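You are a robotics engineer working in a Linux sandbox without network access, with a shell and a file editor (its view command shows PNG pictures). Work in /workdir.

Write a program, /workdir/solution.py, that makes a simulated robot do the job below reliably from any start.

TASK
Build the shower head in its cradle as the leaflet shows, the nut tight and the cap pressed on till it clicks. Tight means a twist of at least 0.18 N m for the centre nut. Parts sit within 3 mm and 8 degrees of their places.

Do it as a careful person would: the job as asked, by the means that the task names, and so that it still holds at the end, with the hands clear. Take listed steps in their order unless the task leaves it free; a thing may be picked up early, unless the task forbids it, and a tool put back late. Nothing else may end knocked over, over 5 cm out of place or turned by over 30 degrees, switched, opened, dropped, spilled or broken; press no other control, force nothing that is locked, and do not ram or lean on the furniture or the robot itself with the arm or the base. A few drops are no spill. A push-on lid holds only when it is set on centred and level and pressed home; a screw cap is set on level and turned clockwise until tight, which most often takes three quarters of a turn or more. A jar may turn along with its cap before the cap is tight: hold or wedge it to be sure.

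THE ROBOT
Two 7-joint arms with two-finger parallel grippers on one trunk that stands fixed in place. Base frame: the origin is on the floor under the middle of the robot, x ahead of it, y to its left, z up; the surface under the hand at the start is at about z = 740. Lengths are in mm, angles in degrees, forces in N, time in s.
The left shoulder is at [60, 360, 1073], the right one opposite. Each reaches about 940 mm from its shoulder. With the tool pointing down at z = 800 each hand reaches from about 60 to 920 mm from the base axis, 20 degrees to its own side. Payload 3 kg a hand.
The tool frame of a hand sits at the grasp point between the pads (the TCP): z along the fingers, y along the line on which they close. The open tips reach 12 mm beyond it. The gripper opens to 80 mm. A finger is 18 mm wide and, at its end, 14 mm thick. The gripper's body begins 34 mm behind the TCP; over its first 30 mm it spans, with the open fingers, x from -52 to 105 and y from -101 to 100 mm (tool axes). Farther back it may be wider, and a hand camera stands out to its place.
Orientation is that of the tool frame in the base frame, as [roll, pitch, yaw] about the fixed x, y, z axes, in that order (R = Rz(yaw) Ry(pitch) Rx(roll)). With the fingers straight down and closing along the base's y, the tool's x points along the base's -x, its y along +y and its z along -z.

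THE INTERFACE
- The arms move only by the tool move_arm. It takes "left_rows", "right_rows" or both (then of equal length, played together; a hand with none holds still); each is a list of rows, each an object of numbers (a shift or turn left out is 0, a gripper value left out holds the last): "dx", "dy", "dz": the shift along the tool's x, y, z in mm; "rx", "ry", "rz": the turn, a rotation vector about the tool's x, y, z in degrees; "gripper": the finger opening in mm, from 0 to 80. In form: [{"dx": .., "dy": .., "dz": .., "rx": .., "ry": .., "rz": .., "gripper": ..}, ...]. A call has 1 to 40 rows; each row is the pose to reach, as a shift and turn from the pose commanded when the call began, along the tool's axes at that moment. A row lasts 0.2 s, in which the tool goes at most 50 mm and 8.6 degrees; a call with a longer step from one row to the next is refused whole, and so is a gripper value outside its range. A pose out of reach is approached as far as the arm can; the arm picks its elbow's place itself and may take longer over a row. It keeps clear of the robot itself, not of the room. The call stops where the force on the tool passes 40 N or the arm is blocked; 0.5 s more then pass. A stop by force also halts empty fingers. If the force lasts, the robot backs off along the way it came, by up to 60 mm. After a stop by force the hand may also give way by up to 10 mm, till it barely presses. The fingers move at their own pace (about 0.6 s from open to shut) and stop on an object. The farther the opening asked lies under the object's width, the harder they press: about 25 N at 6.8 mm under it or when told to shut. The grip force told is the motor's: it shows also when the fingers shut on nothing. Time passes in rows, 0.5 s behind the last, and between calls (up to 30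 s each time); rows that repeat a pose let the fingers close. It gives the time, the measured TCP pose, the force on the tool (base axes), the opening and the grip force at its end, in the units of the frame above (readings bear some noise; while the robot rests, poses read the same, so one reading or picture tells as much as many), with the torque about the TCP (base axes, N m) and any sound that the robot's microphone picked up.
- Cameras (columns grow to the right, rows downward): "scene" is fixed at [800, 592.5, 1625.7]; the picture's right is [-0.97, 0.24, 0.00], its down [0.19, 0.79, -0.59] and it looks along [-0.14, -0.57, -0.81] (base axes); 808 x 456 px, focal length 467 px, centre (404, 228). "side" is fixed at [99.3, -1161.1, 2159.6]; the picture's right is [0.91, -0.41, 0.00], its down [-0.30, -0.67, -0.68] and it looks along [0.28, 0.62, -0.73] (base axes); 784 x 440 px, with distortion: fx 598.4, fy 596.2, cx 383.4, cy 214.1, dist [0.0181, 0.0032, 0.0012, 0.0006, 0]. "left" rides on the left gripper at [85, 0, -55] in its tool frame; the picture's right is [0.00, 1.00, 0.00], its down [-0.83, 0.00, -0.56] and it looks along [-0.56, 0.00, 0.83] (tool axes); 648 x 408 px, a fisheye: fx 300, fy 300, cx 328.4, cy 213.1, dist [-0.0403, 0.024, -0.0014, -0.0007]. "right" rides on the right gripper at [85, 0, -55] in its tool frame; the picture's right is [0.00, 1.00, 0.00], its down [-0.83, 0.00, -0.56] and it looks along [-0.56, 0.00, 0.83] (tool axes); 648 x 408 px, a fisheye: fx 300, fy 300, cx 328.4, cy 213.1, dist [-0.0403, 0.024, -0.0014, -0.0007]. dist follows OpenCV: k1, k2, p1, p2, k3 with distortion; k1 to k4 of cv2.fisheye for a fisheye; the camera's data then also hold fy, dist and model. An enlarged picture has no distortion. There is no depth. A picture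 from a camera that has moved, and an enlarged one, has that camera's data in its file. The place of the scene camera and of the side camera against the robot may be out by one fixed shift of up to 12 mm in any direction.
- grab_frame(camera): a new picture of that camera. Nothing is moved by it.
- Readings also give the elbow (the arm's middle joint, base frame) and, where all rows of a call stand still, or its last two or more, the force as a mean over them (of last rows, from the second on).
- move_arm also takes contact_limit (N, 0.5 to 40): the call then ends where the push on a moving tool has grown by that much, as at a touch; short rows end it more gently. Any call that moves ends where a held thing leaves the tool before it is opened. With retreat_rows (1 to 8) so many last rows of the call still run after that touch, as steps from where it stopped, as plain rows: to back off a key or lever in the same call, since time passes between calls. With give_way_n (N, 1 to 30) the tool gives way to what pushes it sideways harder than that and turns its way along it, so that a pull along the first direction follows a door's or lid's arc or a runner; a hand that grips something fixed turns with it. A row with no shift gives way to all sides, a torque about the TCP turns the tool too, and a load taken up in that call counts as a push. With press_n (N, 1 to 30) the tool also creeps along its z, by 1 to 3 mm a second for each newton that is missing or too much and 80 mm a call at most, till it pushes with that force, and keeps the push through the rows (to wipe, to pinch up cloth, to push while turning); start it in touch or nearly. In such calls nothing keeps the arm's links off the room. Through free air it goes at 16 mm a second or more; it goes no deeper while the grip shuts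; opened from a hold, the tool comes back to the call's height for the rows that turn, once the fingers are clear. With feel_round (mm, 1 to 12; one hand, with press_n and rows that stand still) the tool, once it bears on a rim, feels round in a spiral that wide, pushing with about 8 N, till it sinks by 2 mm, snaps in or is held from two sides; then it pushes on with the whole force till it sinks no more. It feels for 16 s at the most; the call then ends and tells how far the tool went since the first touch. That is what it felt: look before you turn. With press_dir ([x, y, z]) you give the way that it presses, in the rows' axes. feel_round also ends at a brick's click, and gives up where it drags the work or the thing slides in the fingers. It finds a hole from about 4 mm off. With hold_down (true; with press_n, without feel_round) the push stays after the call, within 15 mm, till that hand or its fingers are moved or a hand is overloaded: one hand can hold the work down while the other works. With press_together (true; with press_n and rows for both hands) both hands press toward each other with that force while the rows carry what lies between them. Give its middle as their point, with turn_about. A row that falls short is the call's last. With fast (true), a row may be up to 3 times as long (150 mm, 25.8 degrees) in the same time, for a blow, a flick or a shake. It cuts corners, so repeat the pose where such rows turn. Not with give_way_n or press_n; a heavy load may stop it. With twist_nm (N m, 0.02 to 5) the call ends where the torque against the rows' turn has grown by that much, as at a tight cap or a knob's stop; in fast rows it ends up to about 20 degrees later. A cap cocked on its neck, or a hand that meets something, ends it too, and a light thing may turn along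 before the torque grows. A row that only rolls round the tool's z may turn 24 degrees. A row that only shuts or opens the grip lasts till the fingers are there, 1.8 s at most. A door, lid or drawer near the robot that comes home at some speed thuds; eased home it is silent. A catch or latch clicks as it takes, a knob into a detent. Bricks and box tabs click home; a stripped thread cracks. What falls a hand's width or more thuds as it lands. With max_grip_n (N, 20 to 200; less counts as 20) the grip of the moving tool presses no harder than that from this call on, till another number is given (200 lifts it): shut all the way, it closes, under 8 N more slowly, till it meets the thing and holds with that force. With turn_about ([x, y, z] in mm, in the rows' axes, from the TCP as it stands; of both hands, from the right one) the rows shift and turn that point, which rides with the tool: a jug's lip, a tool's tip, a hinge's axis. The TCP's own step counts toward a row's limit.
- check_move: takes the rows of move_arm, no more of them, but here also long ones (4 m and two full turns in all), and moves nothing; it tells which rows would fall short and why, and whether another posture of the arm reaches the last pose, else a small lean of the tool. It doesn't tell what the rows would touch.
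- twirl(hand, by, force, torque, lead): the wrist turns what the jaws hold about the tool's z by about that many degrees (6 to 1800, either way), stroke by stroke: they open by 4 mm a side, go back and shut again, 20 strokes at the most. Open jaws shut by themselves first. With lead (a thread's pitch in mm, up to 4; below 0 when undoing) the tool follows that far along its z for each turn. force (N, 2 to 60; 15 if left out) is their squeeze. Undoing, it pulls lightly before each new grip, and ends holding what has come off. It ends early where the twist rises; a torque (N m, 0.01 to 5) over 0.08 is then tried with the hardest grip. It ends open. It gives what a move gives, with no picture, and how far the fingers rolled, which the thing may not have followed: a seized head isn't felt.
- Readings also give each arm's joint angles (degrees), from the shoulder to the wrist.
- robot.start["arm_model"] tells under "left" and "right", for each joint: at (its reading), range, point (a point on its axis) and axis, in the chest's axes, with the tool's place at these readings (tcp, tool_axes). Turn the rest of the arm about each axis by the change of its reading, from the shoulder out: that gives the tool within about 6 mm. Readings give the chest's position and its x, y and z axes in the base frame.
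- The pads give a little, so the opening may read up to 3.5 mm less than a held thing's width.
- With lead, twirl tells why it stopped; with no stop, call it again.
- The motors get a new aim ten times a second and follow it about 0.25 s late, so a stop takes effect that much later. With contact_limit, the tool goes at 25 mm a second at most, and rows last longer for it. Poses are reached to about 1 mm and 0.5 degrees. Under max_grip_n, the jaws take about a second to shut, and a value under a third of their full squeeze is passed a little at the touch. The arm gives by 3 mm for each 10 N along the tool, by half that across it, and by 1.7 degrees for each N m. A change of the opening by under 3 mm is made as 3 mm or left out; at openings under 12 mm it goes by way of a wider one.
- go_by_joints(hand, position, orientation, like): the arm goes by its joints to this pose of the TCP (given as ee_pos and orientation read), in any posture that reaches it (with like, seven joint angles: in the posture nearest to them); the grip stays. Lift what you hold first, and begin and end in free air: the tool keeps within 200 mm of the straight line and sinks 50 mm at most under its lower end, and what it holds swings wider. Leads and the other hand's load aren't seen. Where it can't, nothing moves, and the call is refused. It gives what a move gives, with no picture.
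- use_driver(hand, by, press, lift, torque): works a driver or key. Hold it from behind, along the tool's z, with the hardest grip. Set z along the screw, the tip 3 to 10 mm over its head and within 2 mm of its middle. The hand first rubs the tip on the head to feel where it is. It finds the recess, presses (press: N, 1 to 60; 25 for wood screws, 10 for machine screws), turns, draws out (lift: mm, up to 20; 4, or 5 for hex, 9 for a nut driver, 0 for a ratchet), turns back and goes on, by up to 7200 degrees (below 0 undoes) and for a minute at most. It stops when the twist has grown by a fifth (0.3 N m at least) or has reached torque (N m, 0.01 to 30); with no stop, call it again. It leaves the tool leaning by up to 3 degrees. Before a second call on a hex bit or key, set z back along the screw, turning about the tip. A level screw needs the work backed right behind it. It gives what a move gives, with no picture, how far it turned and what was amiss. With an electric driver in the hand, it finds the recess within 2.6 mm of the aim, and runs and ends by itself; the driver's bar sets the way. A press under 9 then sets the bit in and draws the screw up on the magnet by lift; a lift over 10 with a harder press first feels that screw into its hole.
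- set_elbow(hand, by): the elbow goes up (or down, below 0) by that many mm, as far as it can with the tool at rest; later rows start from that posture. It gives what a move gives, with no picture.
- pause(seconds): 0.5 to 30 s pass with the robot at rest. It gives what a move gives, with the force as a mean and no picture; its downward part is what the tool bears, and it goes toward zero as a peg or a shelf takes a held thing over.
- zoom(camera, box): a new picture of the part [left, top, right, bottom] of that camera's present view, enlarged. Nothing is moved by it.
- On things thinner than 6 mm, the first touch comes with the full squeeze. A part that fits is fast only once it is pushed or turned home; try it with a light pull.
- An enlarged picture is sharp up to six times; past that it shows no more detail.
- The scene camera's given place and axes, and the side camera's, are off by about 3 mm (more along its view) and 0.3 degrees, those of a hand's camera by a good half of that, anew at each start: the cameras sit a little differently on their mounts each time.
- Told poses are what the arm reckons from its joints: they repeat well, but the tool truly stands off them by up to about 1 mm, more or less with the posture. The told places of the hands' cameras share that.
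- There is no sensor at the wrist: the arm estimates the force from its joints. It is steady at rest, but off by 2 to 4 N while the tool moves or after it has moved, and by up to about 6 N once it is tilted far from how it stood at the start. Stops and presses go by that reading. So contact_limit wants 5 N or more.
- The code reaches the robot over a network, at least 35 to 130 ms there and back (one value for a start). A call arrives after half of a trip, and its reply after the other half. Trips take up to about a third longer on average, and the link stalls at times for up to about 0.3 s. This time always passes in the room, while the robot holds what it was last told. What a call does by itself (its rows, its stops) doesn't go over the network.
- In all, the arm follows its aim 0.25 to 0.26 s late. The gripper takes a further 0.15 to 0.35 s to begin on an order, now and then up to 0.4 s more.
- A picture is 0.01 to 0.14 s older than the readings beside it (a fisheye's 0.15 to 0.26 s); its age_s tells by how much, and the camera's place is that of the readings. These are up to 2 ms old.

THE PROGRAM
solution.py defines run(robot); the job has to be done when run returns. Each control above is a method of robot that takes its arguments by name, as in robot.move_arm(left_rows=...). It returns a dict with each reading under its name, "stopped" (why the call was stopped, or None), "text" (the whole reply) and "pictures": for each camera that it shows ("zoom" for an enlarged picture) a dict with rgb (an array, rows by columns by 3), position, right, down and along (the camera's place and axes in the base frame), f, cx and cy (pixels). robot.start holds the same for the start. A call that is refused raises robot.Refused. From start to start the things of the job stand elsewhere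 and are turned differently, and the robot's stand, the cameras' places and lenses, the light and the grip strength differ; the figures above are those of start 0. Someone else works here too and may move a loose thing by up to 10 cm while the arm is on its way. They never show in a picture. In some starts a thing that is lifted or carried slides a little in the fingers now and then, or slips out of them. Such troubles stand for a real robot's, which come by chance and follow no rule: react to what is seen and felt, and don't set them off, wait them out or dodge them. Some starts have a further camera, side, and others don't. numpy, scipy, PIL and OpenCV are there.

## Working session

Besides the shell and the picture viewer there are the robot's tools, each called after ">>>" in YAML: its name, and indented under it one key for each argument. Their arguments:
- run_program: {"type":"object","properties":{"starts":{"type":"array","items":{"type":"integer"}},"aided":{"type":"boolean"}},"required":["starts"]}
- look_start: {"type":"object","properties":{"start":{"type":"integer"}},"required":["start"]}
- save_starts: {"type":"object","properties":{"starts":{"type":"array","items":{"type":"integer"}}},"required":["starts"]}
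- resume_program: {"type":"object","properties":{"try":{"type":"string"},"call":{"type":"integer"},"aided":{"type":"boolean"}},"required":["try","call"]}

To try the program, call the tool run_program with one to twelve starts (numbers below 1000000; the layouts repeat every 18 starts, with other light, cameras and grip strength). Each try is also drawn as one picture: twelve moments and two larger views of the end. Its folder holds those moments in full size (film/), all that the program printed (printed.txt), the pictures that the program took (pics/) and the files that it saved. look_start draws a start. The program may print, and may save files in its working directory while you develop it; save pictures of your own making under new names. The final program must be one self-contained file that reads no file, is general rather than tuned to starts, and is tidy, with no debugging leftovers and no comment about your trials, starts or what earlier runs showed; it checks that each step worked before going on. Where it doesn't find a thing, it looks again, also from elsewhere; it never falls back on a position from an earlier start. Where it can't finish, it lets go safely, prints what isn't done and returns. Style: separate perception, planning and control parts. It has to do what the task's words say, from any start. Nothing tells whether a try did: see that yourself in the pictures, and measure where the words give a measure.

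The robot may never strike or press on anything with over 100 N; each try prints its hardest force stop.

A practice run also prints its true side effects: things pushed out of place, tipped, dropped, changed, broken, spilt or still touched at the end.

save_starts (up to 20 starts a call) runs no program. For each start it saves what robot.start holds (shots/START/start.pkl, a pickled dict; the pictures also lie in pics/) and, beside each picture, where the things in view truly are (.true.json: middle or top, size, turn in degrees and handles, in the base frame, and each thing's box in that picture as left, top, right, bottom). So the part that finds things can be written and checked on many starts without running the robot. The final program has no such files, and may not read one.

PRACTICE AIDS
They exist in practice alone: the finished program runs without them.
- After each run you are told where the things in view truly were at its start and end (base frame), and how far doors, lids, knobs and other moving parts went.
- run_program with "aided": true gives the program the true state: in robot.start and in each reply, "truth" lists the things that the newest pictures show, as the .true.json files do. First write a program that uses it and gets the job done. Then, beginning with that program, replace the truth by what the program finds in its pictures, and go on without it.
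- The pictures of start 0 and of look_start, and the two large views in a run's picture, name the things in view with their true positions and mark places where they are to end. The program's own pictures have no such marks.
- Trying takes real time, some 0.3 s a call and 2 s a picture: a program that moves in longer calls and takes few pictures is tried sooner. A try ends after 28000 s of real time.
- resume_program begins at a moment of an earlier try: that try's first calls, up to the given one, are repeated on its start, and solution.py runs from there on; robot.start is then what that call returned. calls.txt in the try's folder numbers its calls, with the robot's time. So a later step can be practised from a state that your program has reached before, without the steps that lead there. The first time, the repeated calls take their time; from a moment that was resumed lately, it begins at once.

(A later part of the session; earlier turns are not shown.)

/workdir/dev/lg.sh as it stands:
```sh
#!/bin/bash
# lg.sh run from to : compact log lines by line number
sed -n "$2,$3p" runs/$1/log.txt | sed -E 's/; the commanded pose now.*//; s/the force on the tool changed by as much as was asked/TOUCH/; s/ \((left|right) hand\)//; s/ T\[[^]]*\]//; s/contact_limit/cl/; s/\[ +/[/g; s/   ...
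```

```bash
cd /workdir && dev/lg.sh 029_start210 1390 1481 230 | grep -v TRUE | grep -v "^>>" | head -60; echo; dev/lg.sh 029_start210 1560 2030 200 | grep -v "TRUE.*\(pod\|seal\|strainer\|limiter\|turbine\)" | sed 's/stops so far.*//' | cut -c1-160 | head -170
```

```text
#683 t=1332.9 L n=2 g=0.0 {'max_grip_n': 30.0} -> [750.0, 0.9, 850.4] [-179.9, -0.1, 93.9] F[-2.2, 0.5, 0.9] w=29.0 gf=27.8 J[24,59,6,59,-6,62,-56] 
#684 t=1333.7 L n=1 g= -> [750.0, 0.9, 850.4] [-179.9, -0.1, 93.9] F[-2.0, 0.3, 0.9] w=29.0 gf=27.5 J[24,59,6,59,-6,62,-56] 
#685 t=1334.8 L n=3 g= -> [750.1, 0.9, 850.3] [-179.9, -0.1, 86.3] F[-2.6, 1.6, 1.2] w=29.0 gf=27.5 J[23,59,7,59,-7,62,-63] 
#686 t=1336.0 L n=3 g= -> [750.2, 0.9, 850.3] [-179.9, -0.1, 78.1] F[-3.8, 1.5, 2.0] w=29.0 gf=27.1 J[23,59,8,59,-8,62,-71] 
#687 t=1337.2 L n=3 g= -> [750.3, 0.9, 850.3] [-179.9, -0.1, 70.3] F[-3.5, 1.5, 0.7] w=29.0 gf=27.2 J[22,59,10,59,-10,62,-78] 
#688 t=1338.3 L n=3 g= -> [750.4, 0.9, 850.2] [-179.9, -0.1, 62.1] F[-3.5, 1.6, 2.0] w=29.0 gf=27.2 J[21,60,11,59,-11,62,-86] 
#689 t=1339.5 L n=3 g= -> [750.5, 0.8, 850.2] [-179.9, -0.1, 54.2] F[-1.3, 1.3, 2.4] w=29.0 gf=27.8 J[20,60,12,59,-12,63,-94] 
#690 t=1340.7 L n=3 g= -> [750.6, 0.8, 850.2] [-179.9, -0.1, 46.2] F[-3.1, 1.2, 0.5] w=29.0 gf=27.7 J[20,60,14,59,-13,63,-101] 
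#691 t=1342.4 L n=3 g=40.0 -> [750.3, 0.8, 850.5] [-179.9, -0.2, 46.2] F[1.4, 0.5, 0.8] w=39.9 gf=0.0 J[20,60,14,59,-13,63,-101] 
<< short_stroke False
#692 t=1344.8 L n=9 g= -> [750.8, 0.3, 850.6] [-179.8, 0.1, 93.8] F[-0.2, -0.7, 1.8] w=39.9 gf=0.0 J[24,59,7,59,-6,62,-56] 
#693 t=1346.4 L n=2 g=0.0 {'max_grip_n': 30.0} -> [750.3, 0.4, 851.0] [-179.8, 0.1, 93.8] F[-3.3, 1.3, 2.3] w=29.0 gf=27.5 J[24,59,7,59,-6,62,-56] 
#694 t=1347.1 L n=1 g= -> [750.3, 0.4, 851.0] [-179.8, 0.1, 93.8] F[-4.1, 1.9, 3.1] w=29.0 gf=27.9 J[24,59,7,59,-6,62,-56] 
#695 t=1348.3 L n=3 g= -> [750.3, 0.4, 850.9] [-179.8, 0.0, 85.9] F[-4.0, 1.2, 1.2] w=29.0 gf=27.3 J[23,59,8,59,-8,63,-64] 
#696 t=1349.5 L n=3 g= -> [750.3, 0.4, 850.9] [-179.8, 0.0, 78.1] F[-3.7, 2.3, 3.1] w=29.0 gf=28.1 J[22,60,9,59,-9,63,-71] 
#697 t=1350.6 L n=3 g= -> [750.3, 0.4, 850.9] [-179.8, 0.0, 70.0] F[-4.0, 1.2, 3.6] w=29.0 gf=27.9 J[22,60,10,58,-10,63,-79] 
#698 t=1351.8 L n=3 g= -> [750.4, 0.4, 850.8] [-179.8, -0.1, 62.2] F[-3.7, 1.9, 2.3] w=29.0 gf=28.0 J[21,60,12,58,-11,63,-86] 
#699 t=1352.9 L n=3 g= -> [750.4, 0.4, 850.8] [-179.8, -0.1, 54.2] F[-3.2, 2.3, 2.9] w=29.0 gf=28.0 J[20,60,13,58,-13,63,-93] 
#700 t=1354.1 L n=3 g= -> [750.4, 0.4, 850.8] [-179.8, -0.1, 46.2] F[-4.1, 2.1, 3.0] w=29.0 gf=28.0 J[19,60,14,58,-14,63,-101] 
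#701 t=1356.1 L n=3 g=40.0 -> [750.7, 0.2, 850.5] [-179.9, -0.1, 46.2] F[0.7, 0.1, 1.4] w=39.9 gf=0.0 J[20,60,14,58,-14,63,-101] 
<< short_stroke False
#702 t=1358.5 L n=9 g= -> [749.7, -0.3, 850.7] [-179.9, 0.1, 93.7] F[-0.1, 0.3, 0.5] w=39.9 gf=0.0 J[23,59,7,59,-7,62,-56] 
#703 t=1359.6 L n=2 g=0.0 {'max_grip_n': 30.0} -> [750.1, -0.1, 850.0] [-179.9, 0.1, 93.8] F[0.5, 0.3, 1.5] w=28.3 gf=27.4 J[23,59,7,59,-7,62,-56] stops so far: 1, the hardest at 40 N | stopped in row 1: the force on the tool pass
#704 t=1360.4 L n=1 g= -> [750.1, -0.1, 850.0] [-180.0, 0.1, 93.8] F[0.8, -0.1, 1.6] w=28.3 gf=27.0 J[23,59,7,59,-7,62,-56] stops so far: 1, the hardest at 40 N
#705 t=1361.6 L n=3 g= -> [750.1, -0.1, 849.9] [-179.9, 0.0, 85.6] F[-0.6, 0.6, 1.1] w=28.3 gf=27.0 J[23,59,8,59,-8,62,-64] stops so far: 1, the hardest at 40 N
#706 t=1362.7 L n=3 g= -> [750.0, -0.1, 849.9] [-179.9, 0.0, 77.8] F[0.7, -0.5, 1.5] w=28.3 gf=27.7 J[22,59,10,59,-9,62,-71] stops so far: 1, the hardest at 40 N
#707 t=1363.9 L n=3 g= -> [749.9, -0.0, 849.9] [180.0, 0.0, 69.8] F[2.3, 0.0, 1.7] w=28.3 gf=27.1 J[21,59,11,59,-11,62,-78] stops so far: 1, the hardest at 40 N
#708 t=1365.1 L n=3 g= -> [749.9, -0.0, 849.8] [180.0, 0.0, 61.8] F[0.5, -0.9, 2.0] w=28.3 gf=27.4 J[20,59,12,59,-12,62,-86] stops so far: 1, the hardest at 40 N
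#709 t=1366.2 L n=3 g= -> [749.8, 0.1, 849.8] [-180.0, 0.0, 53.8] F[1.0, -1.4, 2.0] w=28.3 gf=26.8 J[20,60,14,59,-13,62,-93] stops so far: 1, the hardest at 40 N
#710 t=1367.4 L n=3 g= -> [749.8, 0.1, 849.8] [180.0, 0.0, 45.7] F[-1.3, 0.6, 2.1] w=28.3 gf=27.2 J[19,60,15,59,-14,62,-101] stops so far: 1, the hardest at 40 N
#711 t=1368.8 L n=3 g=40.0 -> [749.8, 0.2, 849.8] [180.0, 0.0, 45.7] F[0.0, -0.2, 1.2] w=40.6 gf=0.1 J[19,60,15,59,-14,62,-101] stops so far: 1, the hardest at 40 N
<< short_stroke False
#712 t=1371.1 L n=9 g= -> [750.3, 0.2, 849.9] [-179.9, 0.3, 94.1] F[0.5, 0.3, 1.7] w=40.6 gf=0.1 J[23,59,8,60,-7,62,-56] stops so far: 1, the hardest at 40 N
#713 t=1372.7 L n=2 g=0.0 {'max_grip_n': 30.0} -> [750.2, 0.2, 849.9] [-179.9, 0.3, 94.1] F[-0.3, 0.7, 2.1] w=29.0 gf=27.1 J[23,59,8,60,-7,62,-56] stops so far: 1, the hardest at 40 N
#714 t=1373.5 L n=1 g= -> [750.2, 0.2, 849.9] [-179.9, 0.3, 94.1] F[-0.7, 1.3, 2.6] w=29.0 gf=27.5 J[23,59,8,60,-7,62,-56] stops so far: 1, the hardest at 40 N
#715 t=1374.6 L n=3 g= -> [750.1, 0.3, 849.9] [-179.9, 0.3, 85.9] F[-0.6, 0.1, 3.0] w=29.0 gf=26.7 J[22,59,9,60,-8,62,-63] stops so far: 1, the hardest at 40 N
#716 t=1375.8 L n=3 g= -> [750.1, 0.3, 849.8] [180.0, 0.3, 77.9] F[1.8, -1.2, 3.0] w=29.0 gf=27.2 J[22,59,10,60,-10,62,-71] stops so far: 1, the hardest at 40 N
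#717 t=1377.0 L n=3 g= -> [750.1, 0.3, 849.8] [-180.0, 0.2, 70.1] F[0.3, -0.7, 2.2] w=29.0 gf=26.8 J[21,59,11,60,-11,62,-78] stops so far: 1, the hardest at 40 N
#718 t=1378.1 L n=3 g= -> [750.0, 0.3, 849.8] [-180.0, 0.2, 62.0] F[0.1, 0.4, 1.8] w=29.0 gf=27.2 J[20,60,13,59,-12,62,-86] stops so far: 1, the hardest at 40 N
#719 t=1379.3 L n=3 g= -> [750.0, 0.4, 849.7] [180.0, 0.2, 53.9] F[3.1, -1.7, 1.8] w=29.0 gf=27.7 J[19,60,14,59,-13,62,-93] stops so far: 1, the hardest at 40 N
#720 t=1380.5 L n=3 g= -> [750.0, 0.4, 849.7] [-180.0, 0.2, 46.1] F[0.4, -1.8, 0.9] w=29.0 gf=27.2 J[19,60,15,59,-15,62,-101] stops so far: 1, the hardest at 40 N
#721 t=1381.8 L n=3 g=40.0 -> [749.9, 0.4, 849.7] [-180.0, 0.2, 46.1] F[-0.1, -1.6, 0.9] w=40.2 gf=0.0 J[19,60,15,59,-15,63,-101] stops so far: 1, the hardest at 40 N
<< short_stroke False

#738 t=1405.3 L n=3 g= -> [749.3, 0.2, 849.2] [180.0, -0.2, 61.8] F[1.0, -2.3, 1.9] w=28.3 gf=23.8 J[20,60,13,60,-13,62,-85] 
 TRUE #739 spray face [749.0, 1.0, 825.0] yaw -47.0 tilt 0
 TRUE #739 centre nut [749.0, 1.0, 841.0] yaw 102.0 tilt 0
 TRUE #739 shower housing [749.0, 1.0, 796.0] yaw -106.0 tilt 0
#739 t=1407.3 L n=3 g= -> [749.1, 0.3, 849.2] [179.6, -0.1, 54.0] F[2.2, 0.8, 0.0] w=28.3 gf=24.9 J[19,59,15,60,-14,62,-93] 
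 TRUE #740 spray face [748.0, 1.0, 825.0] yaw -55.0 tilt 0
 TRUE #740 centre nut [749.0, 1.0, 841.0] yaw 94.0 tilt 0
 TRUE #740 shower housing [749.0, 1.0, 796.0] yaw -114.0 tilt 0
#740 t=1408.4 L n=3 g= -> [749.2, 0.0, 849.4] [179.8, 0.0, 46.1] F[1.6, -1.0, -0.1] w=28.3 gf=24.4 J[18,60,16,60,-16,62,-100] 
#741 t=1410.6 L n=3 g=40.0 -> [749.6, 0.4, 849.5] [179.8, -0.1, 46.1] F[0.6, 0.5, 1.0] w=40.6 gf=0.1 J[18,60,16,60,-16,62,-100] 
<< short_stroke True
>> surround centre nut@[749.71 0.61 835.25] tilt 0.0 yaw 0.0 -86.0 [call 741]
#742 t=1412.9 L n=9 g= -> [749.7, 0.3, 849.6] [-179.8, 0.1, 93.7] F[1.1, 0.1, 2.9] w=40.6 gf=0.0 J[22,59,9,59,-8,62,-56] 
>> short_stroke centre nut@[749.71 0.61 835.25] tilt 0.0 yaw 0.0 [call 742]
 TRUE #743 spray face [749.0, 1.0, 825.0] yaw -55.0 tilt 0
#743 t=1414.5 L n=2 g=0.0 {'max_grip_n': 30.0} -> [749.5, 0.3, 849.8] [179.9, 0.2, 93.7] F[0.9, -0.6, 2.3] w=29.0 gf=26.6 J[22,59,9,60,-8,61,-55] 
#744 t=1415.2 L n=1 g= -> [749.5, 0.3, 849.8] [179.9, 0.2, 93.7] F[0.9, -0.6, 2.3] w=29.0 gf=26.3 J[22,59,9,60,-8,62,-55] 
#745 t=1416.4 L n=3 g= -> [749.5, 0.2, 849.8] [179.9, 0.1, 85.7] F[2.1, -1.3, 2.4] w=29.0 gf=26.3 J[22,59,10,60,-10,62,-63] 
 TRUE #746 centre nut [749.0, 1.0, 841.0] yaw 93.0 tilt 0
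#746 t=1417.6 L n=3 g= -> [749.6, 0.3, 849.7] [179.9, 0.1, 78.1] F[1.0, -0.5, 2.6] w=28.3 gf=24.5 J[21,59,11,60,-11,62,-70] 
 TRUE #747 spray face [749.0, 1.0, 825.0] yaw -61.0 tilt 0
 TRUE #747 centre nut [749.0, 0.0, 841.0] yaw 87.0 tilt 0
 TRUE #747 shower housing [749.0, 0.0, 796.0] yaw -120.0 tilt 0
#747 t=1418.7 L n=3 g= -> [749.3, 0.0, 849.5] [179.9, 0.0, 70.1] F[1.4, -1.8, 2.1] w=28.3 gf=24.2 J[20,59,12,60,-12,62,-78] 
 TRUE #748 spray face [749.0, 2.0, 825.0] yaw -67.0 tilt 0
 TRUE #748 centre nut [750.0, 1.0, 841.0] yaw 81.0 tilt 0
 TRUE #748 shower housing [750.0, 1.0, 796.0] yaw -126.0 tilt 0
#748 t=1419.9 L n=3 g= -> [749.7, 0.6, 849.2] [-180.0, 0.1, 62.1] F[0.1, -1.0, 2.2] w=28.7 gf=25.1 J[20,60,14,60,-13,62,-85] 
 TRUE #749 spray face [749.0, 2.0, 825.0] yaw -73.0 tilt 0
 TRUE #749 centre nut [750.0, 1.0, 841.0] yaw 75.0 tilt 0
 TRUE #749 shower housing [750.0, 1.0, 796.0] yaw -132.0 tilt 0
#749 t=1421.1 L n=3 g= -> [749.7, 0.5, 849.0] [180.0, 0.0, 54.0] F[0.3, 1.5, 1.7] w=28.7 gf=25.7 J[19,60,15,60,-15,62,-93] 
 TRUE #750 spray face [749.0, 1.0, 825.0] yaw -78.0 tilt 0
 TRUE #750 centre nut [749.0, 1.0, 841.0] yaw 69.0 tilt 0
 TRUE #750 shower housing [749.0, 1.0, 796.0] yaw -137.0 tilt 0
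#750 t=1423.0 L n=3 g= -> [749.2, 0.1, 848.8] [-180.0, 0.0, 46.1] F[1.1, -2.8, -2.3] w=29.0 gf=26.4 J[18,60,16,60,-16,62,-100] 
#751 t=1425.1 L n=3 g=40.0 -> [749.4, 0.6, 849.5] [180.0, 0.0, 45.6] F[1.5, -0.5, 2.2] w=39.9 gf=0.1 J[18,60,16,60,-16,63,-101] 
<< short_stroke True
>> surround centre nut@[749.71 0.61 835.19] tilt 0.0 yaw 0.0 -86.0 [call 751]
#752 t=1427.5 L n=9 g= -> [749.3, 0.1, 849.0] [-179.9, 0.2, 94.3] F[1.7, -1.6, 1.3] w=39.9 gf=0.0 J[22,59,9,60,-8,62,-55] 
>> short_stroke centre nut@[749.71 0.61 835.19] tilt 0.0 yaw 0.0 [call 752]
#753 t=1429.2 L n=2 g=0.0 {'max_grip_n': 30.0} -> [749.4, 0.3, 849.2] [-179.9, 0.2, 94.2] F[-0.3, -0.4, 2.7] w=29.0 gf=27.2 J[22,59,9,60,-8,62,-55] 
#754 t=1430.0 L n=1 g= -> [749.4, 0.3, 849.2] [-179.9, 0.2, 94.2] F[-0.2, -0.5, 2.5] w=29.0 gf=27.6 J[22,59,9,60,-8,62,-55] 
 TRUE #755 centre nut [749.0, 0.0, 841.0] yaw 69.0 tilt 0
 TRUE #755 shower housing [749.0, 0.0, 796.0] yaw -137.0 tilt 0
#755 t=1431.2 L n=3 g= -> [749.3, 0.9, 849.1] [-179.9, 0.2, 86.4] F[1.4, -3.0, 2.3] w=28.3 gf=25.1 J[22,59,10,60,-10,62,-62] 
 TRUE #756 spray face [749.0, 1.0, 825.0] yaw -82.0 tilt 0
 TRUE #756 centre nut [749.0, 1.0, 841.0] yaw 65.0 tilt 0
 TRUE #756 shower housing [749.0, 1.0, 796.0] yaw -141.0 tilt 0
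#756 t=1432.3 L n=3 g= -> [749.7, 1.3, 849.0] [180.0, 0.0, 78.3] F[2.8, -2.1, 1.4] w=28.3 gf=24.9 J[21,59,11,60,-11,62,-70] 
 TRUE #757 spray face [749.0, 0.0, 825.0] yaw -89.0 tilt 0
 TRUE #757 centre nut [749.0, 0.0, 841.0] yaw 58.0 tilt 0
 TRUE #757 shower housing [749.0, 0.0, 796.0] yaw -148.0 tilt 0
#757 t=1433.5 L n=3 g= -> [749.5, 0.1, 848.6] [-179.9, 0.0, 70.3] F[2.0, -0.2, 0.6] w=28.3 gf=25.2 J[20,60,13,60,-12,62,-77] 
 TRUE #758 spray face [749.0, 1.0, 825.0] yaw -96.0 tilt 0
 TRUE #758 centre nut [749.0, 0.0, 841.0] yaw 51.0 tilt 0
 TRUE #758 shower housing [749.0, 0.0, 796.0] yaw -154.0 tilt 0
#758 t=1434.7 L n=3 g= -> [749.8, 1.0, 848.6] [-179.9, 0.0, 62.5] F[1.2, -1.0, 1.5] w=28.7 gf=26.1 J[19,60,14,59,-14,62,-85] 
 TRUE #759 spray face [749.0, 1.0, 825.0] yaw -103.0 tilt 0
 TRUE #759 centre nut [749.0, 0.0, 841.0] yaw 44.0 tilt 0
 TRUE #759 shower housing [749.0, 0.0, 796.0] yaw -161.0 tilt 0
#759 t=1436.6 L n=3 g= -> [749.7, 0.7, 848.7] [-179.8, -0.1, 54.6] F[0.0, -2.1, 0.5] w=28.7 gf=25.7 J[19,60,15,59,-15,63,-92] 
 TRUE #760 spray face [749.0, 1.0, 825.0] yaw -111.0 tilt 0
 TRUE #760 centre nut [749.0, 0.0, 841.0] yaw 36.0 tilt 0
 TRUE #760 shower housing [749.0, 0.0, 796.0] yaw -169.0 tilt 0
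#760 t=1438.5 L n=3 g= -> [749.9, 0.7, 848.8] [-179.9, 0.1, 46.2] F[0.3, 1.7, 1.2] w=28.7 gf=26.3 J[18,60,16,59,-16,63,-100] 
#761 t=1440.8 L n=3 g=40.0 -> [750.0, 0.6, 849.0] [-179.9, 0.1, 46.2] F[-0.3, -0.2, 1.1] w=39.5 gf=0.0 J[18,60,16,59,-16,63,-100] 
<< short_stroke True
#762 t=1441.8 R n=2 g= -> [725.3, -69.8, 851.6] [-179.8, 58.5, -110.0] F[1.7, -1.0, -1.8] w=0.0 gf=0.1 J[30,43,-15,99,102,50,-131] 
#763 t=1443.7 R n=7 g= -> [689.2, -164.9, 959.8] [-179.7, 57.9, -109.9] F[-0.4, -1.1, -2.4] w=0.0 gf=0.0 J[27,23,-20,115,90,54,-126] 
#764 t=1447.1 R n=14 g= -> [400.9, -401.1, 1020.3] [179.9, 0.2, -179.7] F[3.7, -0.9, 0.5] w=0.0 gf=0.0 J[-5,-34,-2,159,-1,54,-6] 
#765 t=1448.9 L n=6 g= -> [749.8, 0.7, 874.0] [-179.9, 0.1, 46.2] F[-1.2, 0.9, 1.1] w=39.5 gf=0.0 J[18,58,17,59,-16,65,-100] 
>> nut_gap [call 765]
 fit249 #766 centre nut [749.44 -0.08 835.58] tilt 0.3 yaw -0.0 sup 0.95 n 130 (moved [-0.27 -0.69 0.39])
<< nut_gap 0.38928249798603076
>> turn_back [call 766]
#767 t=1451.8 L n=9 g=80.0 -> [764.4, 15.8, 916.4] [-179.9, 0.1, 46.2] F[-0.5, -0.4, 1.1] w=79.8 gf=0.1 J[17,57,17,54,-15,70,-102] 
 fit250 #768 spray face [749.24 0.49 815.69] tilt 0.1 yaw 7.6 sup 0.56 n 436 (moved [1.28 1.19 0.3 ])
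 fit251 #768 spray face [749.22 0.51 815.81] tilt 0.1 yaw -20.6 sup 0.81 n 437 (moved [1.26 1.21 0.42])
 fit252 #768 spray face [749.22 0.5 815.8 ] tilt 0.1 yaw -20.6 sup 0.81 n 436 (moved [1.27 1.21 0.42])
 fit253 #768 spray face [749.23 0.47 815.66] tilt 0.1 yaw -49.0 sup 0.58 n 439 (moved [1.27 1.18 0.27])
>> surround spray face@[747.96 -0.71 815.39] tilt 0.0 yaw -1.0 -80.57273326700903 [call 768]
#769 t=1456.5 L n=13 g=48.0 -> [748.2, -0.7, 863.8] [179.9, 0.1, 99.5] F[1.1, -0.9, 2.2] w=47.9 gf=0.1 J[22,57,9,60,-8,62,-50] 
#770 t=1458.8 L n=8 g= {'cl': 7.0} -> [747.9, -0.3, 839.1] [179.9, 0.1, 99.5] F[-0.2, 0.7, 1.6] w=47.9 gf=0.1 J[22,60,9,60,-9,60,-49] 
 TRUE #771 shower housing [749.0, 0.0, 796.0] yaw -170.0 tilt 0
#771 t=1460.3 L n=2 g=0.0 {'max_grip_n': 30.0} -> [749.0, -0.5, 838.8] [179.9, 0.2, 99.5] F[4.1, -1.1, 1.3] w=37.4 gf=27.4 J[22,60,9,60,-8,60,-50] 
#772 t=1461.1 L n=1 g= -> [749.0, -0.5, 838.8] [179.8, 0.2, 99.4] F[2.9, -0.3, 1.8] w=37.4 gf=27.9 J[22,60,9,60,-9,60,-50] 
 TRUE #773 spray face [749.0, 1.0, 825.0] yaw -107.0 tilt 0
 TRUE #773 centre nut [749.0, 0.0, 841.0] yaw 40.0 tilt 0
 TRUE #773 shower housing [749.0, 0.0, 796.0] yaw -166.0 tilt 0
#773 t=1463.0 L n=4 g= -> [748.9, 0.4, 838.7] [179.5, 0.0, 118.8] F[6.2, 0.4, 2.3] w=36.4 gf=23.7 J[26,59,3,61,-4,60,-32] 
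#774 t=1464.9 L n=3 g=48.0 -> [749.2, 0.2, 838.8] [179.2, -0.1, 118.9] F[2.4, -1.5, 2.2] w=44.1 gf=0.1 J[26,59,3,60,-4,60,-32] 
 TRUE #775 spray face [747.0, 1.0, 846.0] yaw -107.0 tilt 3
 TRUE #775 centre nut [747.0, 1.0, 862.0] yaw 40.0 tilt 3
 TRUE #775 shower housing [748.0, -1.0, 817.0] yaw -166.0 tilt 3
#775 t=1466.3 L n=4 g= -> [747.3, 0.1, 860.8] [180.0, -0.1, 118.9] F[-0.9, 0.0, -7.0] w=44.4 gf=0.0 J[26,57,3,61,-3,62,-32] 
 TRUE #776 spray face [749.0, 0.0, 825.0] yaw -111.0 tilt 0
#776 t=1468.7 L n=9 g=80.0 -> [738.0, 17.2, 918.8] [179.8, 0.0, 118.9] F[-0.3, -0.3, 2.5] w=80.1 gf=0.1 J[24,48,4,68,-3,64,-33] 
 fit254 #777 spray face [749.31 -0. 815.68] tilt 0.0 yaw 9.2 sup 0.50 n 441 (moved [1.35 0.71 0.29])
 fit255 #777 spray face [749.33 -0.06 815.78] tilt 0.0 yaw -21.3 sup 0.79 n 439 (moved [1.38 0.65 0.39])
 fit256 #777 spray face [749.33 -0.06 815.78] tilt 0.0 yaw -21.3 sup 0.79 n 439 (moved [1.37 0.65 0.39])
 fit257 #777 spray face [749.3 0.01 815.7 ] tilt 0.0 yaw -51.5 sup 0.50 n 442 (moved [1.35 0.72 0.31])
>> surround spray face@[747.96 -0.71 815.39] tilt 0.0 yaw -1.0 -81.31349037299847 [call 777]
#778 t=1472.7 L n=9 g=48.0 -> [748.0, -0.6, 864.3] [179.9, -0.1, 98.7] F[-0.2, 0.0, 0.4] w=47.9 gf=0.0 J[24,57,7,60,-7,63,-51] 
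#779 t=1474.8 L n=8 g= {'cl': 7.0} -> [747.9, -1.2, 838.8] [-179.9, 0.3, 98.7] F[0.1, 0.5, 1.7] w=47.9 gf=0.1 J[24,60,7,60,-7,61,-51] 
#780 t=1477.1 L n=2 g=0.0 {'max_grip_n': 30.0} -> [748.8, -0.5, 838.5] [-180.0, 0.3, 98.7] F[4.1, -0.7, 1.2] w=37.4 gf=24.8 J[23,60,7,60,-7,60,-51] 
#781 t=1477.9 L n=1 g= -> [748.8, -0.6, 838.5] [-180.0, 0.3, 98.7] F[3.9, -0.3, 1.4] w=37.4 gf=24.4 J[23,60,7,60,-7,60,-51] 
#782 t=1479.7 L n=4 g= -> [749.0, 0.2, 838.7] [-179.8, 0.1, 118.8] F[3.3, 0.4, 1.9] w=36.4 gf=23.9 J[25,60,4,60,-4,61,-32] 
#783 t=1481.3 L n=3 g=48.0 -> [748.7, 0.2, 839.1] [-179.9, 0.2, 119.2] F[4.4, 0.3, 1.4] w=44.1 gf=0.1 J[25,59,4,60,-4,60,-32] 
 TRUE #784 spray face [748.0, 0.0, 846.0] yaw -107.0 tilt 0
 TRUE #784 centre nut [748.0, -1.0, 862.0] yaw 40.0 tilt 0
 TRUE #784 shower housing [748.0, -1.0, 817.0] yaw -166.0 tilt 0
#784 t=1482.7 L n=4 g= -> [748.2, -1.0, 860.1] [-179.8, 0.1, 119.1] F[-1.1, -0.1, -8.8] w=44.1 gf=0.0 J[25,58,4,60,-4,62,-32] 
 TRUE #785 spray face [738.0, 19.0, 902.0] yaw -107.0 tilt 0
 TRUE #785 centre nut [738.0, 18.0, 918.0] yaw 40.0 tilt 0
 TRUE #785 shower housing [738.0, 18.0, 873.0] yaw -166.0 tilt 0
#785 t=1485.3 L n=10 g=80.0 -> [737.7, 18.2, 916.6] [-179.8, 0.0, 119.1] F[-0.1, -0.2, -8.2] w=50.0 gf=0.1 J[24,48,4,68,-3,64,-33] 
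 fit258 #786 spray face [747.64 -0.07 815.28] tilt 0.0 yaw -0.2 sup 0.08 n 436 (moved [-0.32 0.64 -0.11])
 fit259 #786 spray face [747.95 -0.37 815.35] tilt 0.0 yaw -8.1 sup 0.08 n 435 (moved [-0.01 0.34 -0.04])
 fit260 #786 spray face [748.03 -0.11 815.35] tilt 0.0 yaw -40.4 sup 0.06 n 436 (moved [0.07 0.6 -0.04])
 fit261 #786 spray face [747.32 -0.93 815.36] tilt 0.0 yaw -44.2 sup 0.06 n 432 (moved [-0.63 -0.22 -0.03])
>> surround spray face@[747.96 -0.71 815.39] tilt 0.0 yaw -1.0 -68.12652694851504 [call 786]
 TRUE #787 spray face [748.0, 0.0, 849.0] yaw -112.0 tilt 1
 TRUE #787 centre nut [748.0, -1.0, 865.0] yaw 35.0 tilt 1
 TRUE #787 shower housing [748.0, 0.0, 820.0] yaw -171.0 tilt 1
#787 t=1488.4 L n=9 g=48.0 -> [748.0, -0.5, 863.9] [179.7, -0.2, 112.3] F[0.1, 0.9, -8.9] w=44.1 gf=0.1 J[25,57,5,61,-5,62,-38] 
 TRUE #788 spray face [749.0, 0.0, 825.0] yaw -112.0 tilt 0
 TRUE #788 centre nut [749.0, -1.0, 841.0] yaw 35.0 tilt 0
 TRUE #788 shower housing [749.0, -1.0, 796.0] yaw -171.0 tilt 0
#788 t=1490.6 L n=8 g= {'cl': 7.0} -> [749.0, -0.8, 840.2] [179.9, 0.2, 111.8] F[2.8, 2.1, -4.2] w=44.1 gf=0.2 J[24,59,5,60,-5,60,-38] 
#789 t=1492.7 L n=2 g=0.0 {'max_grip_n': 30.0} -> [749.6, -1.2, 844.0] [179.7, 0.2, 111.6] F[0.0, 2.9, 1.9] w=36.4 gf=24.5 J[25,59,5,60,-5,61,-39] 
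#790 t=1493.4 L n=1 g= -> [749.6, -1.2, 844.0] [179.8, 0.2, 111.6] F[0.1, 2.9, 1.8] w=36.4 gf=24.5 J[25,59,5,60,-5,61,-39] 
 TRUE #791 spray face [749.0, 0.0, 825.0] yaw -107.0 tilt 0
 TRUE #791 centre nut [749.0, -1.0, 841.0] yaw 40.0 tilt 0
 TRUE #791 shower housing [749.0, -1.0, 796.0] yaw -166.0 tilt 0
#791 t=1494.4 L n=2 g= -> [749.6, -1.5, 843.7] [179.7, 0.2, 118.6] F[4.2, 0.7, 3.5] w=36.4 gf=24.1 J[25,59,4,60,-4,61,-32] 
#792 t=1495.9 L n=3 g=48.0 -> [748.3, -1.2, 843.4] [-180.0, 0.3, 118.7] F[0.3, 1.6, 3.4] w=48.3 gf=0.0 J[25,59,4,60,-4,60,-32] 
#793 t=1497.3 L n=4 g= -> [747.8, -1.4, 866.2] [179.8, 0.2, 118.6] F[-0.7, -0.2, 1.6] w=48.3 gf=0.0 J[25,57,4,61,-4,62,-32] 
#794 t=1499.7 L n=9 g=80.0 -> [737.8, 18.4, 916.5] [-179.9, 0.0, 118.6] F[1.0, -0.3, 1.7] w=80.1 gf=0.0 J[24,48,5,68,-4,64,-33] 
 fit262 #795 spray face [749.01 -0.2 815.75] tilt 0.0 yaw -17.2 sup 0.78 n 436 (moved [1.05 0.51 0.36])
 fit263 #795 spray face [749.01 -0.2 815.76] tilt 0.0 yaw -17.3 sup 0.78 n 436 (moved [1.05 0.51 0.37])
 fit264 #795 spray face [749.01 -0.19 815.75] tilt 0.0 yaw -17.3 sup 0.79 n 435 (moved [1.05 0.51 0.36])
 fit265 #795 spray face [748.99 -0.14 815.64] tilt 0.0 yaw -48.3 sup 0.50 n 441 (moved [1.03 0.57 0.26])
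>> surround spray face@[747.96 -0.71 815.39] tilt 0.0 yaw -1.0 -77.27349225230576 [call 795]
#796 t=1503.5 L n=9 g=48.0 -> [748.2, -1.4, 864.2] [-180.0, -0.1, 102.9] F[1.1, -1.2, 1.5] w=47.9 gf=0.0 J[24,58,7,60,-7,63,-47] 
#797 t=1505.6 L n=8 g= {'cl': 7.0} -> [748.3, -0.6, 839.4] [-180.0, -0.1, 102.9] F[0.5, -0.1, 2.2] w=47.9 gf=0.0 J[24,60,7,60,-7,61,-47] 
#798 t=1507.8 L n=2 g=0.0 {'max_grip_n': 30.0} -> [749.0, -0.2, 839.7] [-180.0, -0.1, 103.0] F[0.8, 4.4, 1.9] w=37.4 gf=24.7 J[24,60,7,60,-7,61,-47] 
#799 t=1508.5 L n=1 g= -> [749.0, -0.2, 839.7] [-180.0, -0.1, 103.0] F[1.1, 4.5, 1.9] w=37.4 gf=24.7 J[24,60,7,60,-7,61,-47] 
 TRUE #800 spray face [749.0, 1.0, 825.0] yaw -106.0 tilt 0
 TRUE #800 centre nut [749.0, 1.0, 841.0] yaw 41.0 tilt 0
 TRUE #800 shower housing [749.0, 1.0, 796.0] yaw -164.0 tilt 0
#800 t=1510.4 L n=4 g= -> [748.8, 0.5, 839.5] [179.9, 0.2, 119.1] F[3.7, 0.1, 2.3] w=36.4 gf=23.9 J[25,59,4,60,-4,60,-32] 
 TRUE #801 centre nut [749.0, 0.0, 841.0] yaw 41.0 tilt 0
 TRUE #801 shower housing [749.0, 0.0, 796.0] yaw -164.0 tilt 0
#801 t=1512.4 L n=3 g=48.0 -> [748.9, 0.5, 839.5] [179.7, 0.1, 119.1] F[0.1, -0.2, 3.4] w=44.1 gf=0.1 J[25,59,4,60,-4,60,-31] 
 TRUE #802 spray face [748.0, 0.0, 845.0] yaw -105.0 tilt 1
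 TRUE #802 centre nut [748.0, 0.0, 861.0] yaw 41.0 tilt 1
 TRUE #802 shower housing [748.0, -1.0, 816.0] yaw -164.0 tilt 1
#802 t=1513.8 L n=4 g= -> [748.1, -0.4, 859.8] [-180.0, 0.1, 119.1] F[0.3, -1.0, -8.7] w=44.4 gf=0.1 J[25,57,5,61,-4,62,-32] 
>> bring_in trim cap [call 802]
>> gather [call 802]
>> choose trim cap [call 802]
<< choose grasp(trim cap@[568. 392. 740.39] tilt 0.0 yaw 0.0 L yaw -42 lean -0 open 48 cost -1.0)
>> take grasp(trim cap@[568. 392. 740.39] tilt 0.0 yaw 0.0 L yaw -42 lean -0 open 48 cost -1.0) [call 802]
```

```bash
cd /workdir && sed -n 1418,1445p runs/029_start210/log.txt | grep "^#70[23]" ; for d in runs/02[3-9]_*; do [ -f $d/log.txt ] || continue; grep -q "turn_back" $d/log.txt || continue; echo "$d: stops: $(grep -o 'stops so far.*hardest at [0-9]* N' $d/log.txt | tail -1); housing yaw: $(grep 'TRUE.*shower housing' $d/log.txt | sed -E 's/.*yaw ([-0-9.]+).*/\1/' | uniq | tr '\n' ' ' | cut -c1-200)"; done
```

```text
#702 t=1358.5 L  n=9 g=  -> [749.7, -0.3, 850.7] [-179.9, 0.1, 93.7] F[-0.1, 0.3, 0.5] T[-0.21, -0.12, -0.07] w=39.9 gf=0.0 J[23,59,7,59,-7,62,-56] 
runs/023_start13: stops: ; housing yaw: -90.0 -91.0 -92.0 
runs/023_start15: stops: ; housing yaw: -90.0 -91.0 -92.0 
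runs/023_start7: stops: ; housing yaw: -90.0 -91.0 -90.0 -91.0 
runs/027_start108: stops: ; housing yaw: -90.0 -89.0 -90.0 
runs/027_start109: stops: ; housing yaw: -90.0 -91.0 -92.0 
runs/027_start110: stops: ; housing yaw: -90.0 -91.0 -92.0 
runs/027_start111: stops: ; housing yaw: -90.0 -89.0 -90.0 -92.0 -91.0 
runs/027_start112: stops: ; housing yaw: -90.0 -89.0 
runs/027_start113: stops: ; housing yaw: -90.0 -91.0 -90.0 -92.0 -91.0 -92.0 
runs/027_start114: stops: ; housing yaw: -90.0 -91.0 -90.0 -91.0 
runs/027_start115: stops: ; housing yaw: -90.0 -91.0 -90.0 -91.0 
runs/027_start116: stops: ; housing yaw: -90.0 -91.0 -90.0 -91.0 
runs/029_start210: stops: stops so far: 1, the hardest at 40 N; housing yaw: -90.0 -89.0 -90.0 -92.0 -94.0 -99.0 -106.0 -114.0 -120.0 -126.0 -132.0 -137.0 -141.0 -148.0 -154.0 -161.0 -169.0 -170.0 -166.0 -171.0 -166.0 -164.0 -160.0 
runs/029_start215: stops: ; housing yaw: -90.0 -91.0 -90.0 -89.0 
```

```bash
cd /workdir && sed -n 700,705p runs/029_start210/calls.txt | cut -c1-300; ls runs | grep -v "^02[89]" | sed 's/_.*//' | uniq -c | tail -12
```

```text
700 1354.1 s move_arm
701 1356.1 s move_arm
702 1358.5 s move_arm
703 1359.6 s move_arm
704 1360.4 s move_arm
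705 1361.6 s move_arm
      1 014
      1 015
      3 017
      1 018
      8 019
      4 020
      9 021
      1 022
      3 023
      1 025
      1 026
      9 027
```

```bash
cd /workdir && grep "^#703 " runs/029_start210/log.txt; grep -l "stops so far" runs/*/log.txt; grep -c "surround spray face" runs/02[0-7]*/log.txt | grep -v ":0"; grep -h "TRUE.*shower housing" runs/029_start210/log.txt | tail -5; cat start0/pics/000_scene.true.json 2>/dev/null | head -50; ls start0 start0/pics
```

```text
#703 t=1359.6 L  n=2 g=0.0 {'max_grip_n': 30.0} -> [750.1, -0.1, 850.0] [-179.9, 0.1, 93.8] F[0.5, 0.3, 1.5] T[-0.2, -0.03, 0.04] w=28.3 gf=27.4 J[23,59,7,59,-7,62,-56] stops so far: 1, the hardest at 40 N | stopped in row 1 (right hand): the force on the tool passed its limit at 40 N (the readings are from after the stop); the commanded pose is now the measured one
runs/009_start0/log.txt
runs/019_start10/log.txt
runs/019_start4/log.txt
runs/020_start12/log.txt
runs/029_start210/log.txt
runs/021_start17/log.txt:1
   TRUE #791 shower housing [749.0, -1.0, 796.0] yaw -166.0 tilt 0
   TRUE #800 shower housing [749.0, 1.0, 796.0] yaw -164.0 tilt 0
   TRUE #801 shower housing [749.0, 0.0, 796.0] yaw -164.0 tilt 0
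   TRUE #802 shower housing [748.0, -1.0, 816.0] yaw -164.0 tilt 1
   TRUE #803 shower housing [747.0, 3.0, 801.0] yaw -160.0 tilt 4
start0:
pics

start0/pics:
000_left.json
000_left.png
000_right.json
000_right.png
000_scene.json
000_scene.png
000_side.json
000_side.png
```

```bash
cd /workdir && cat dev/resume.py dev/e7.py dev/sub.py; grep -n "surround spray face" -A22 runs/021_start17/log.txt | grep -v "TRUE.*\(pod\|seal\|strainer\|limiter\|turbine\)" | cut -c1-190 | head -50; for r in 019_start10 019_start4 020_start12; do grep -m1 "stops so far" runs/$r/log.txt | cut -c1-330; done
```

```text
def experiment(robot):
    now = robot.start
    S, K, N = min(CASES.items(), key=lambda c: abs(c[0] - now['t']))[1]
    robot.start = _pk.load(open('/workdir/shots/%d/start.pkl' % S, 'rb'))
    f = Fitter(robot)
    for h in f.hands: h._read(now)
    f.world = w = f.lookout.find_world()
    for step in STEPS[:K]: w.add_fitted(Thing(step.model, w.seat(step)), step)
    f.survey()
    for step in STEPS[K:K + N]: f.bring_in(step)
    f.clear_hands()
def experiment(robot):
    now = robot.start
    S, K, N = min(CASES.items(), key=lambda c: abs(c[0] - now['t']))[1]
    robot.start = _pk.load(open('/workdir/shots/%d/start.pkl' % S, 'rb'))
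    f = Fitter(robot)
    for h in f.hands: h._read(now)
    f.world = w = f.lookout.find_world()
    for step in STEPS[:K]: w.add_fitted(Thing(step.model, w.seat(step)), step)
    f.survey()
    for step in STEPS[K:K + N]: f.bring_in(step)
    f.clear_hands()
CASES={152:(7,1,1),546:(13,9,1)}
D='/workdir/dev/src/'
def sub(p,a,b):
    p=p if p.startswith('/') else D+p
    s=open(p).read(); assert s.count(a)==1,(p,s.count(a),a); open(p,'w').write(s.replace(a,b))
def cut(p,a,b,new):
    """replace from the start of a up to the start of b (None: end of file)"""
    p=p if p.startswith('/') else D+p
    s=open(p).read(); assert s.count(a)==1,(p,s.count(a),a); i=s.index(a); j=len(s) if b is None else s.index(b,i+1); open(p,'w').write(s[:i]+new+s[j:])
1226:>> surround spray face@[699.89 -49.8  815.11] tilt 0.0 yaw -0.1 -64.1710496567367  [call 560]
1227-#561 t=1051.3 L  n=16 g=48.0  -> [700.0, -50.6, 864.4] [180.0, -0.1, 116.1] F[1.5, -0.6, 2.4] T[0.21, 0.21, 0.19] w=47.9 gf=0.1 
1228-#562 t=1053.6 L  n=8 g= {'contact_limit': 7.0} -> [699.8, -49.6, 838.6] [-180.0, 0.3, 115.7] F[1.3, 0.0, 1.0] T[0.16, 0.09, 0.25] w=47.9 gf=0.1 
1239-#563 t=1055.5 L  n=2 g=0.0 {'max_grip_n': 30.0} -> [699.6, -49.8, 838.7] [-180.0, 0.3, 115.7] F[0.6, -0.2, 0.9] T[0.12, 0.12, 0.14] w=37.3 gf=31.0 
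1240-#564 t=1056.3 L  n=1 g=  -> [699.6, -49.8, 838.7] [-180.0, 0.3, 115.7] F[0.6, -0.3, 0.8] T[0.13, 0.1, 0.21] w=37.3 gf=30.8 
#127 t=210.9 R  n=9 g= {'contact_limit': 7.0} -> [862.6, -27.0, 777.1] [-179.8, -38.1, -6.3] F[-1.5, 1.6, -0.4] T[-0.33, -0.12, -0.16] w=34.7 gf=0.1 the right forearm leant on something, up to 21 N | stops so far: 1 | stopped in row 5 (right hand): the arm was blocked (forearm on something outside); the commanded pose is now the
#347 t=574.3 R  n=3 g=48.0  -> [431.6, -424.5, 763.1] [179.9, 0.2, -119.9] F[-1.6, -1.5, -1.9] T[0.26, -0.35, 0.01] w=44.9 gf=0.4 stops so far: 1, the hardest at 40 N | stopped in row 1 (right hand): the force on the tool passed its limit at 40 N (the readings are from after the stop); the commanded pose is now the measured one
#632 t=1150.7 L  n=17 g= {'contact_limit': 38} -> [750.7, 0.1, 864.3] [-179.9, 0.0, 145.1] F[-0.6, 0.8, 3.0] T[-0.11, -0.05, -0.03] w=0.1 gf=0.1 stops so far: 1, the hardest at 40 N | stopped in row 16 (left hand): the force on the tool passed its limit at 40 N (the readings are from after the stop); the commanded pose is now th
```

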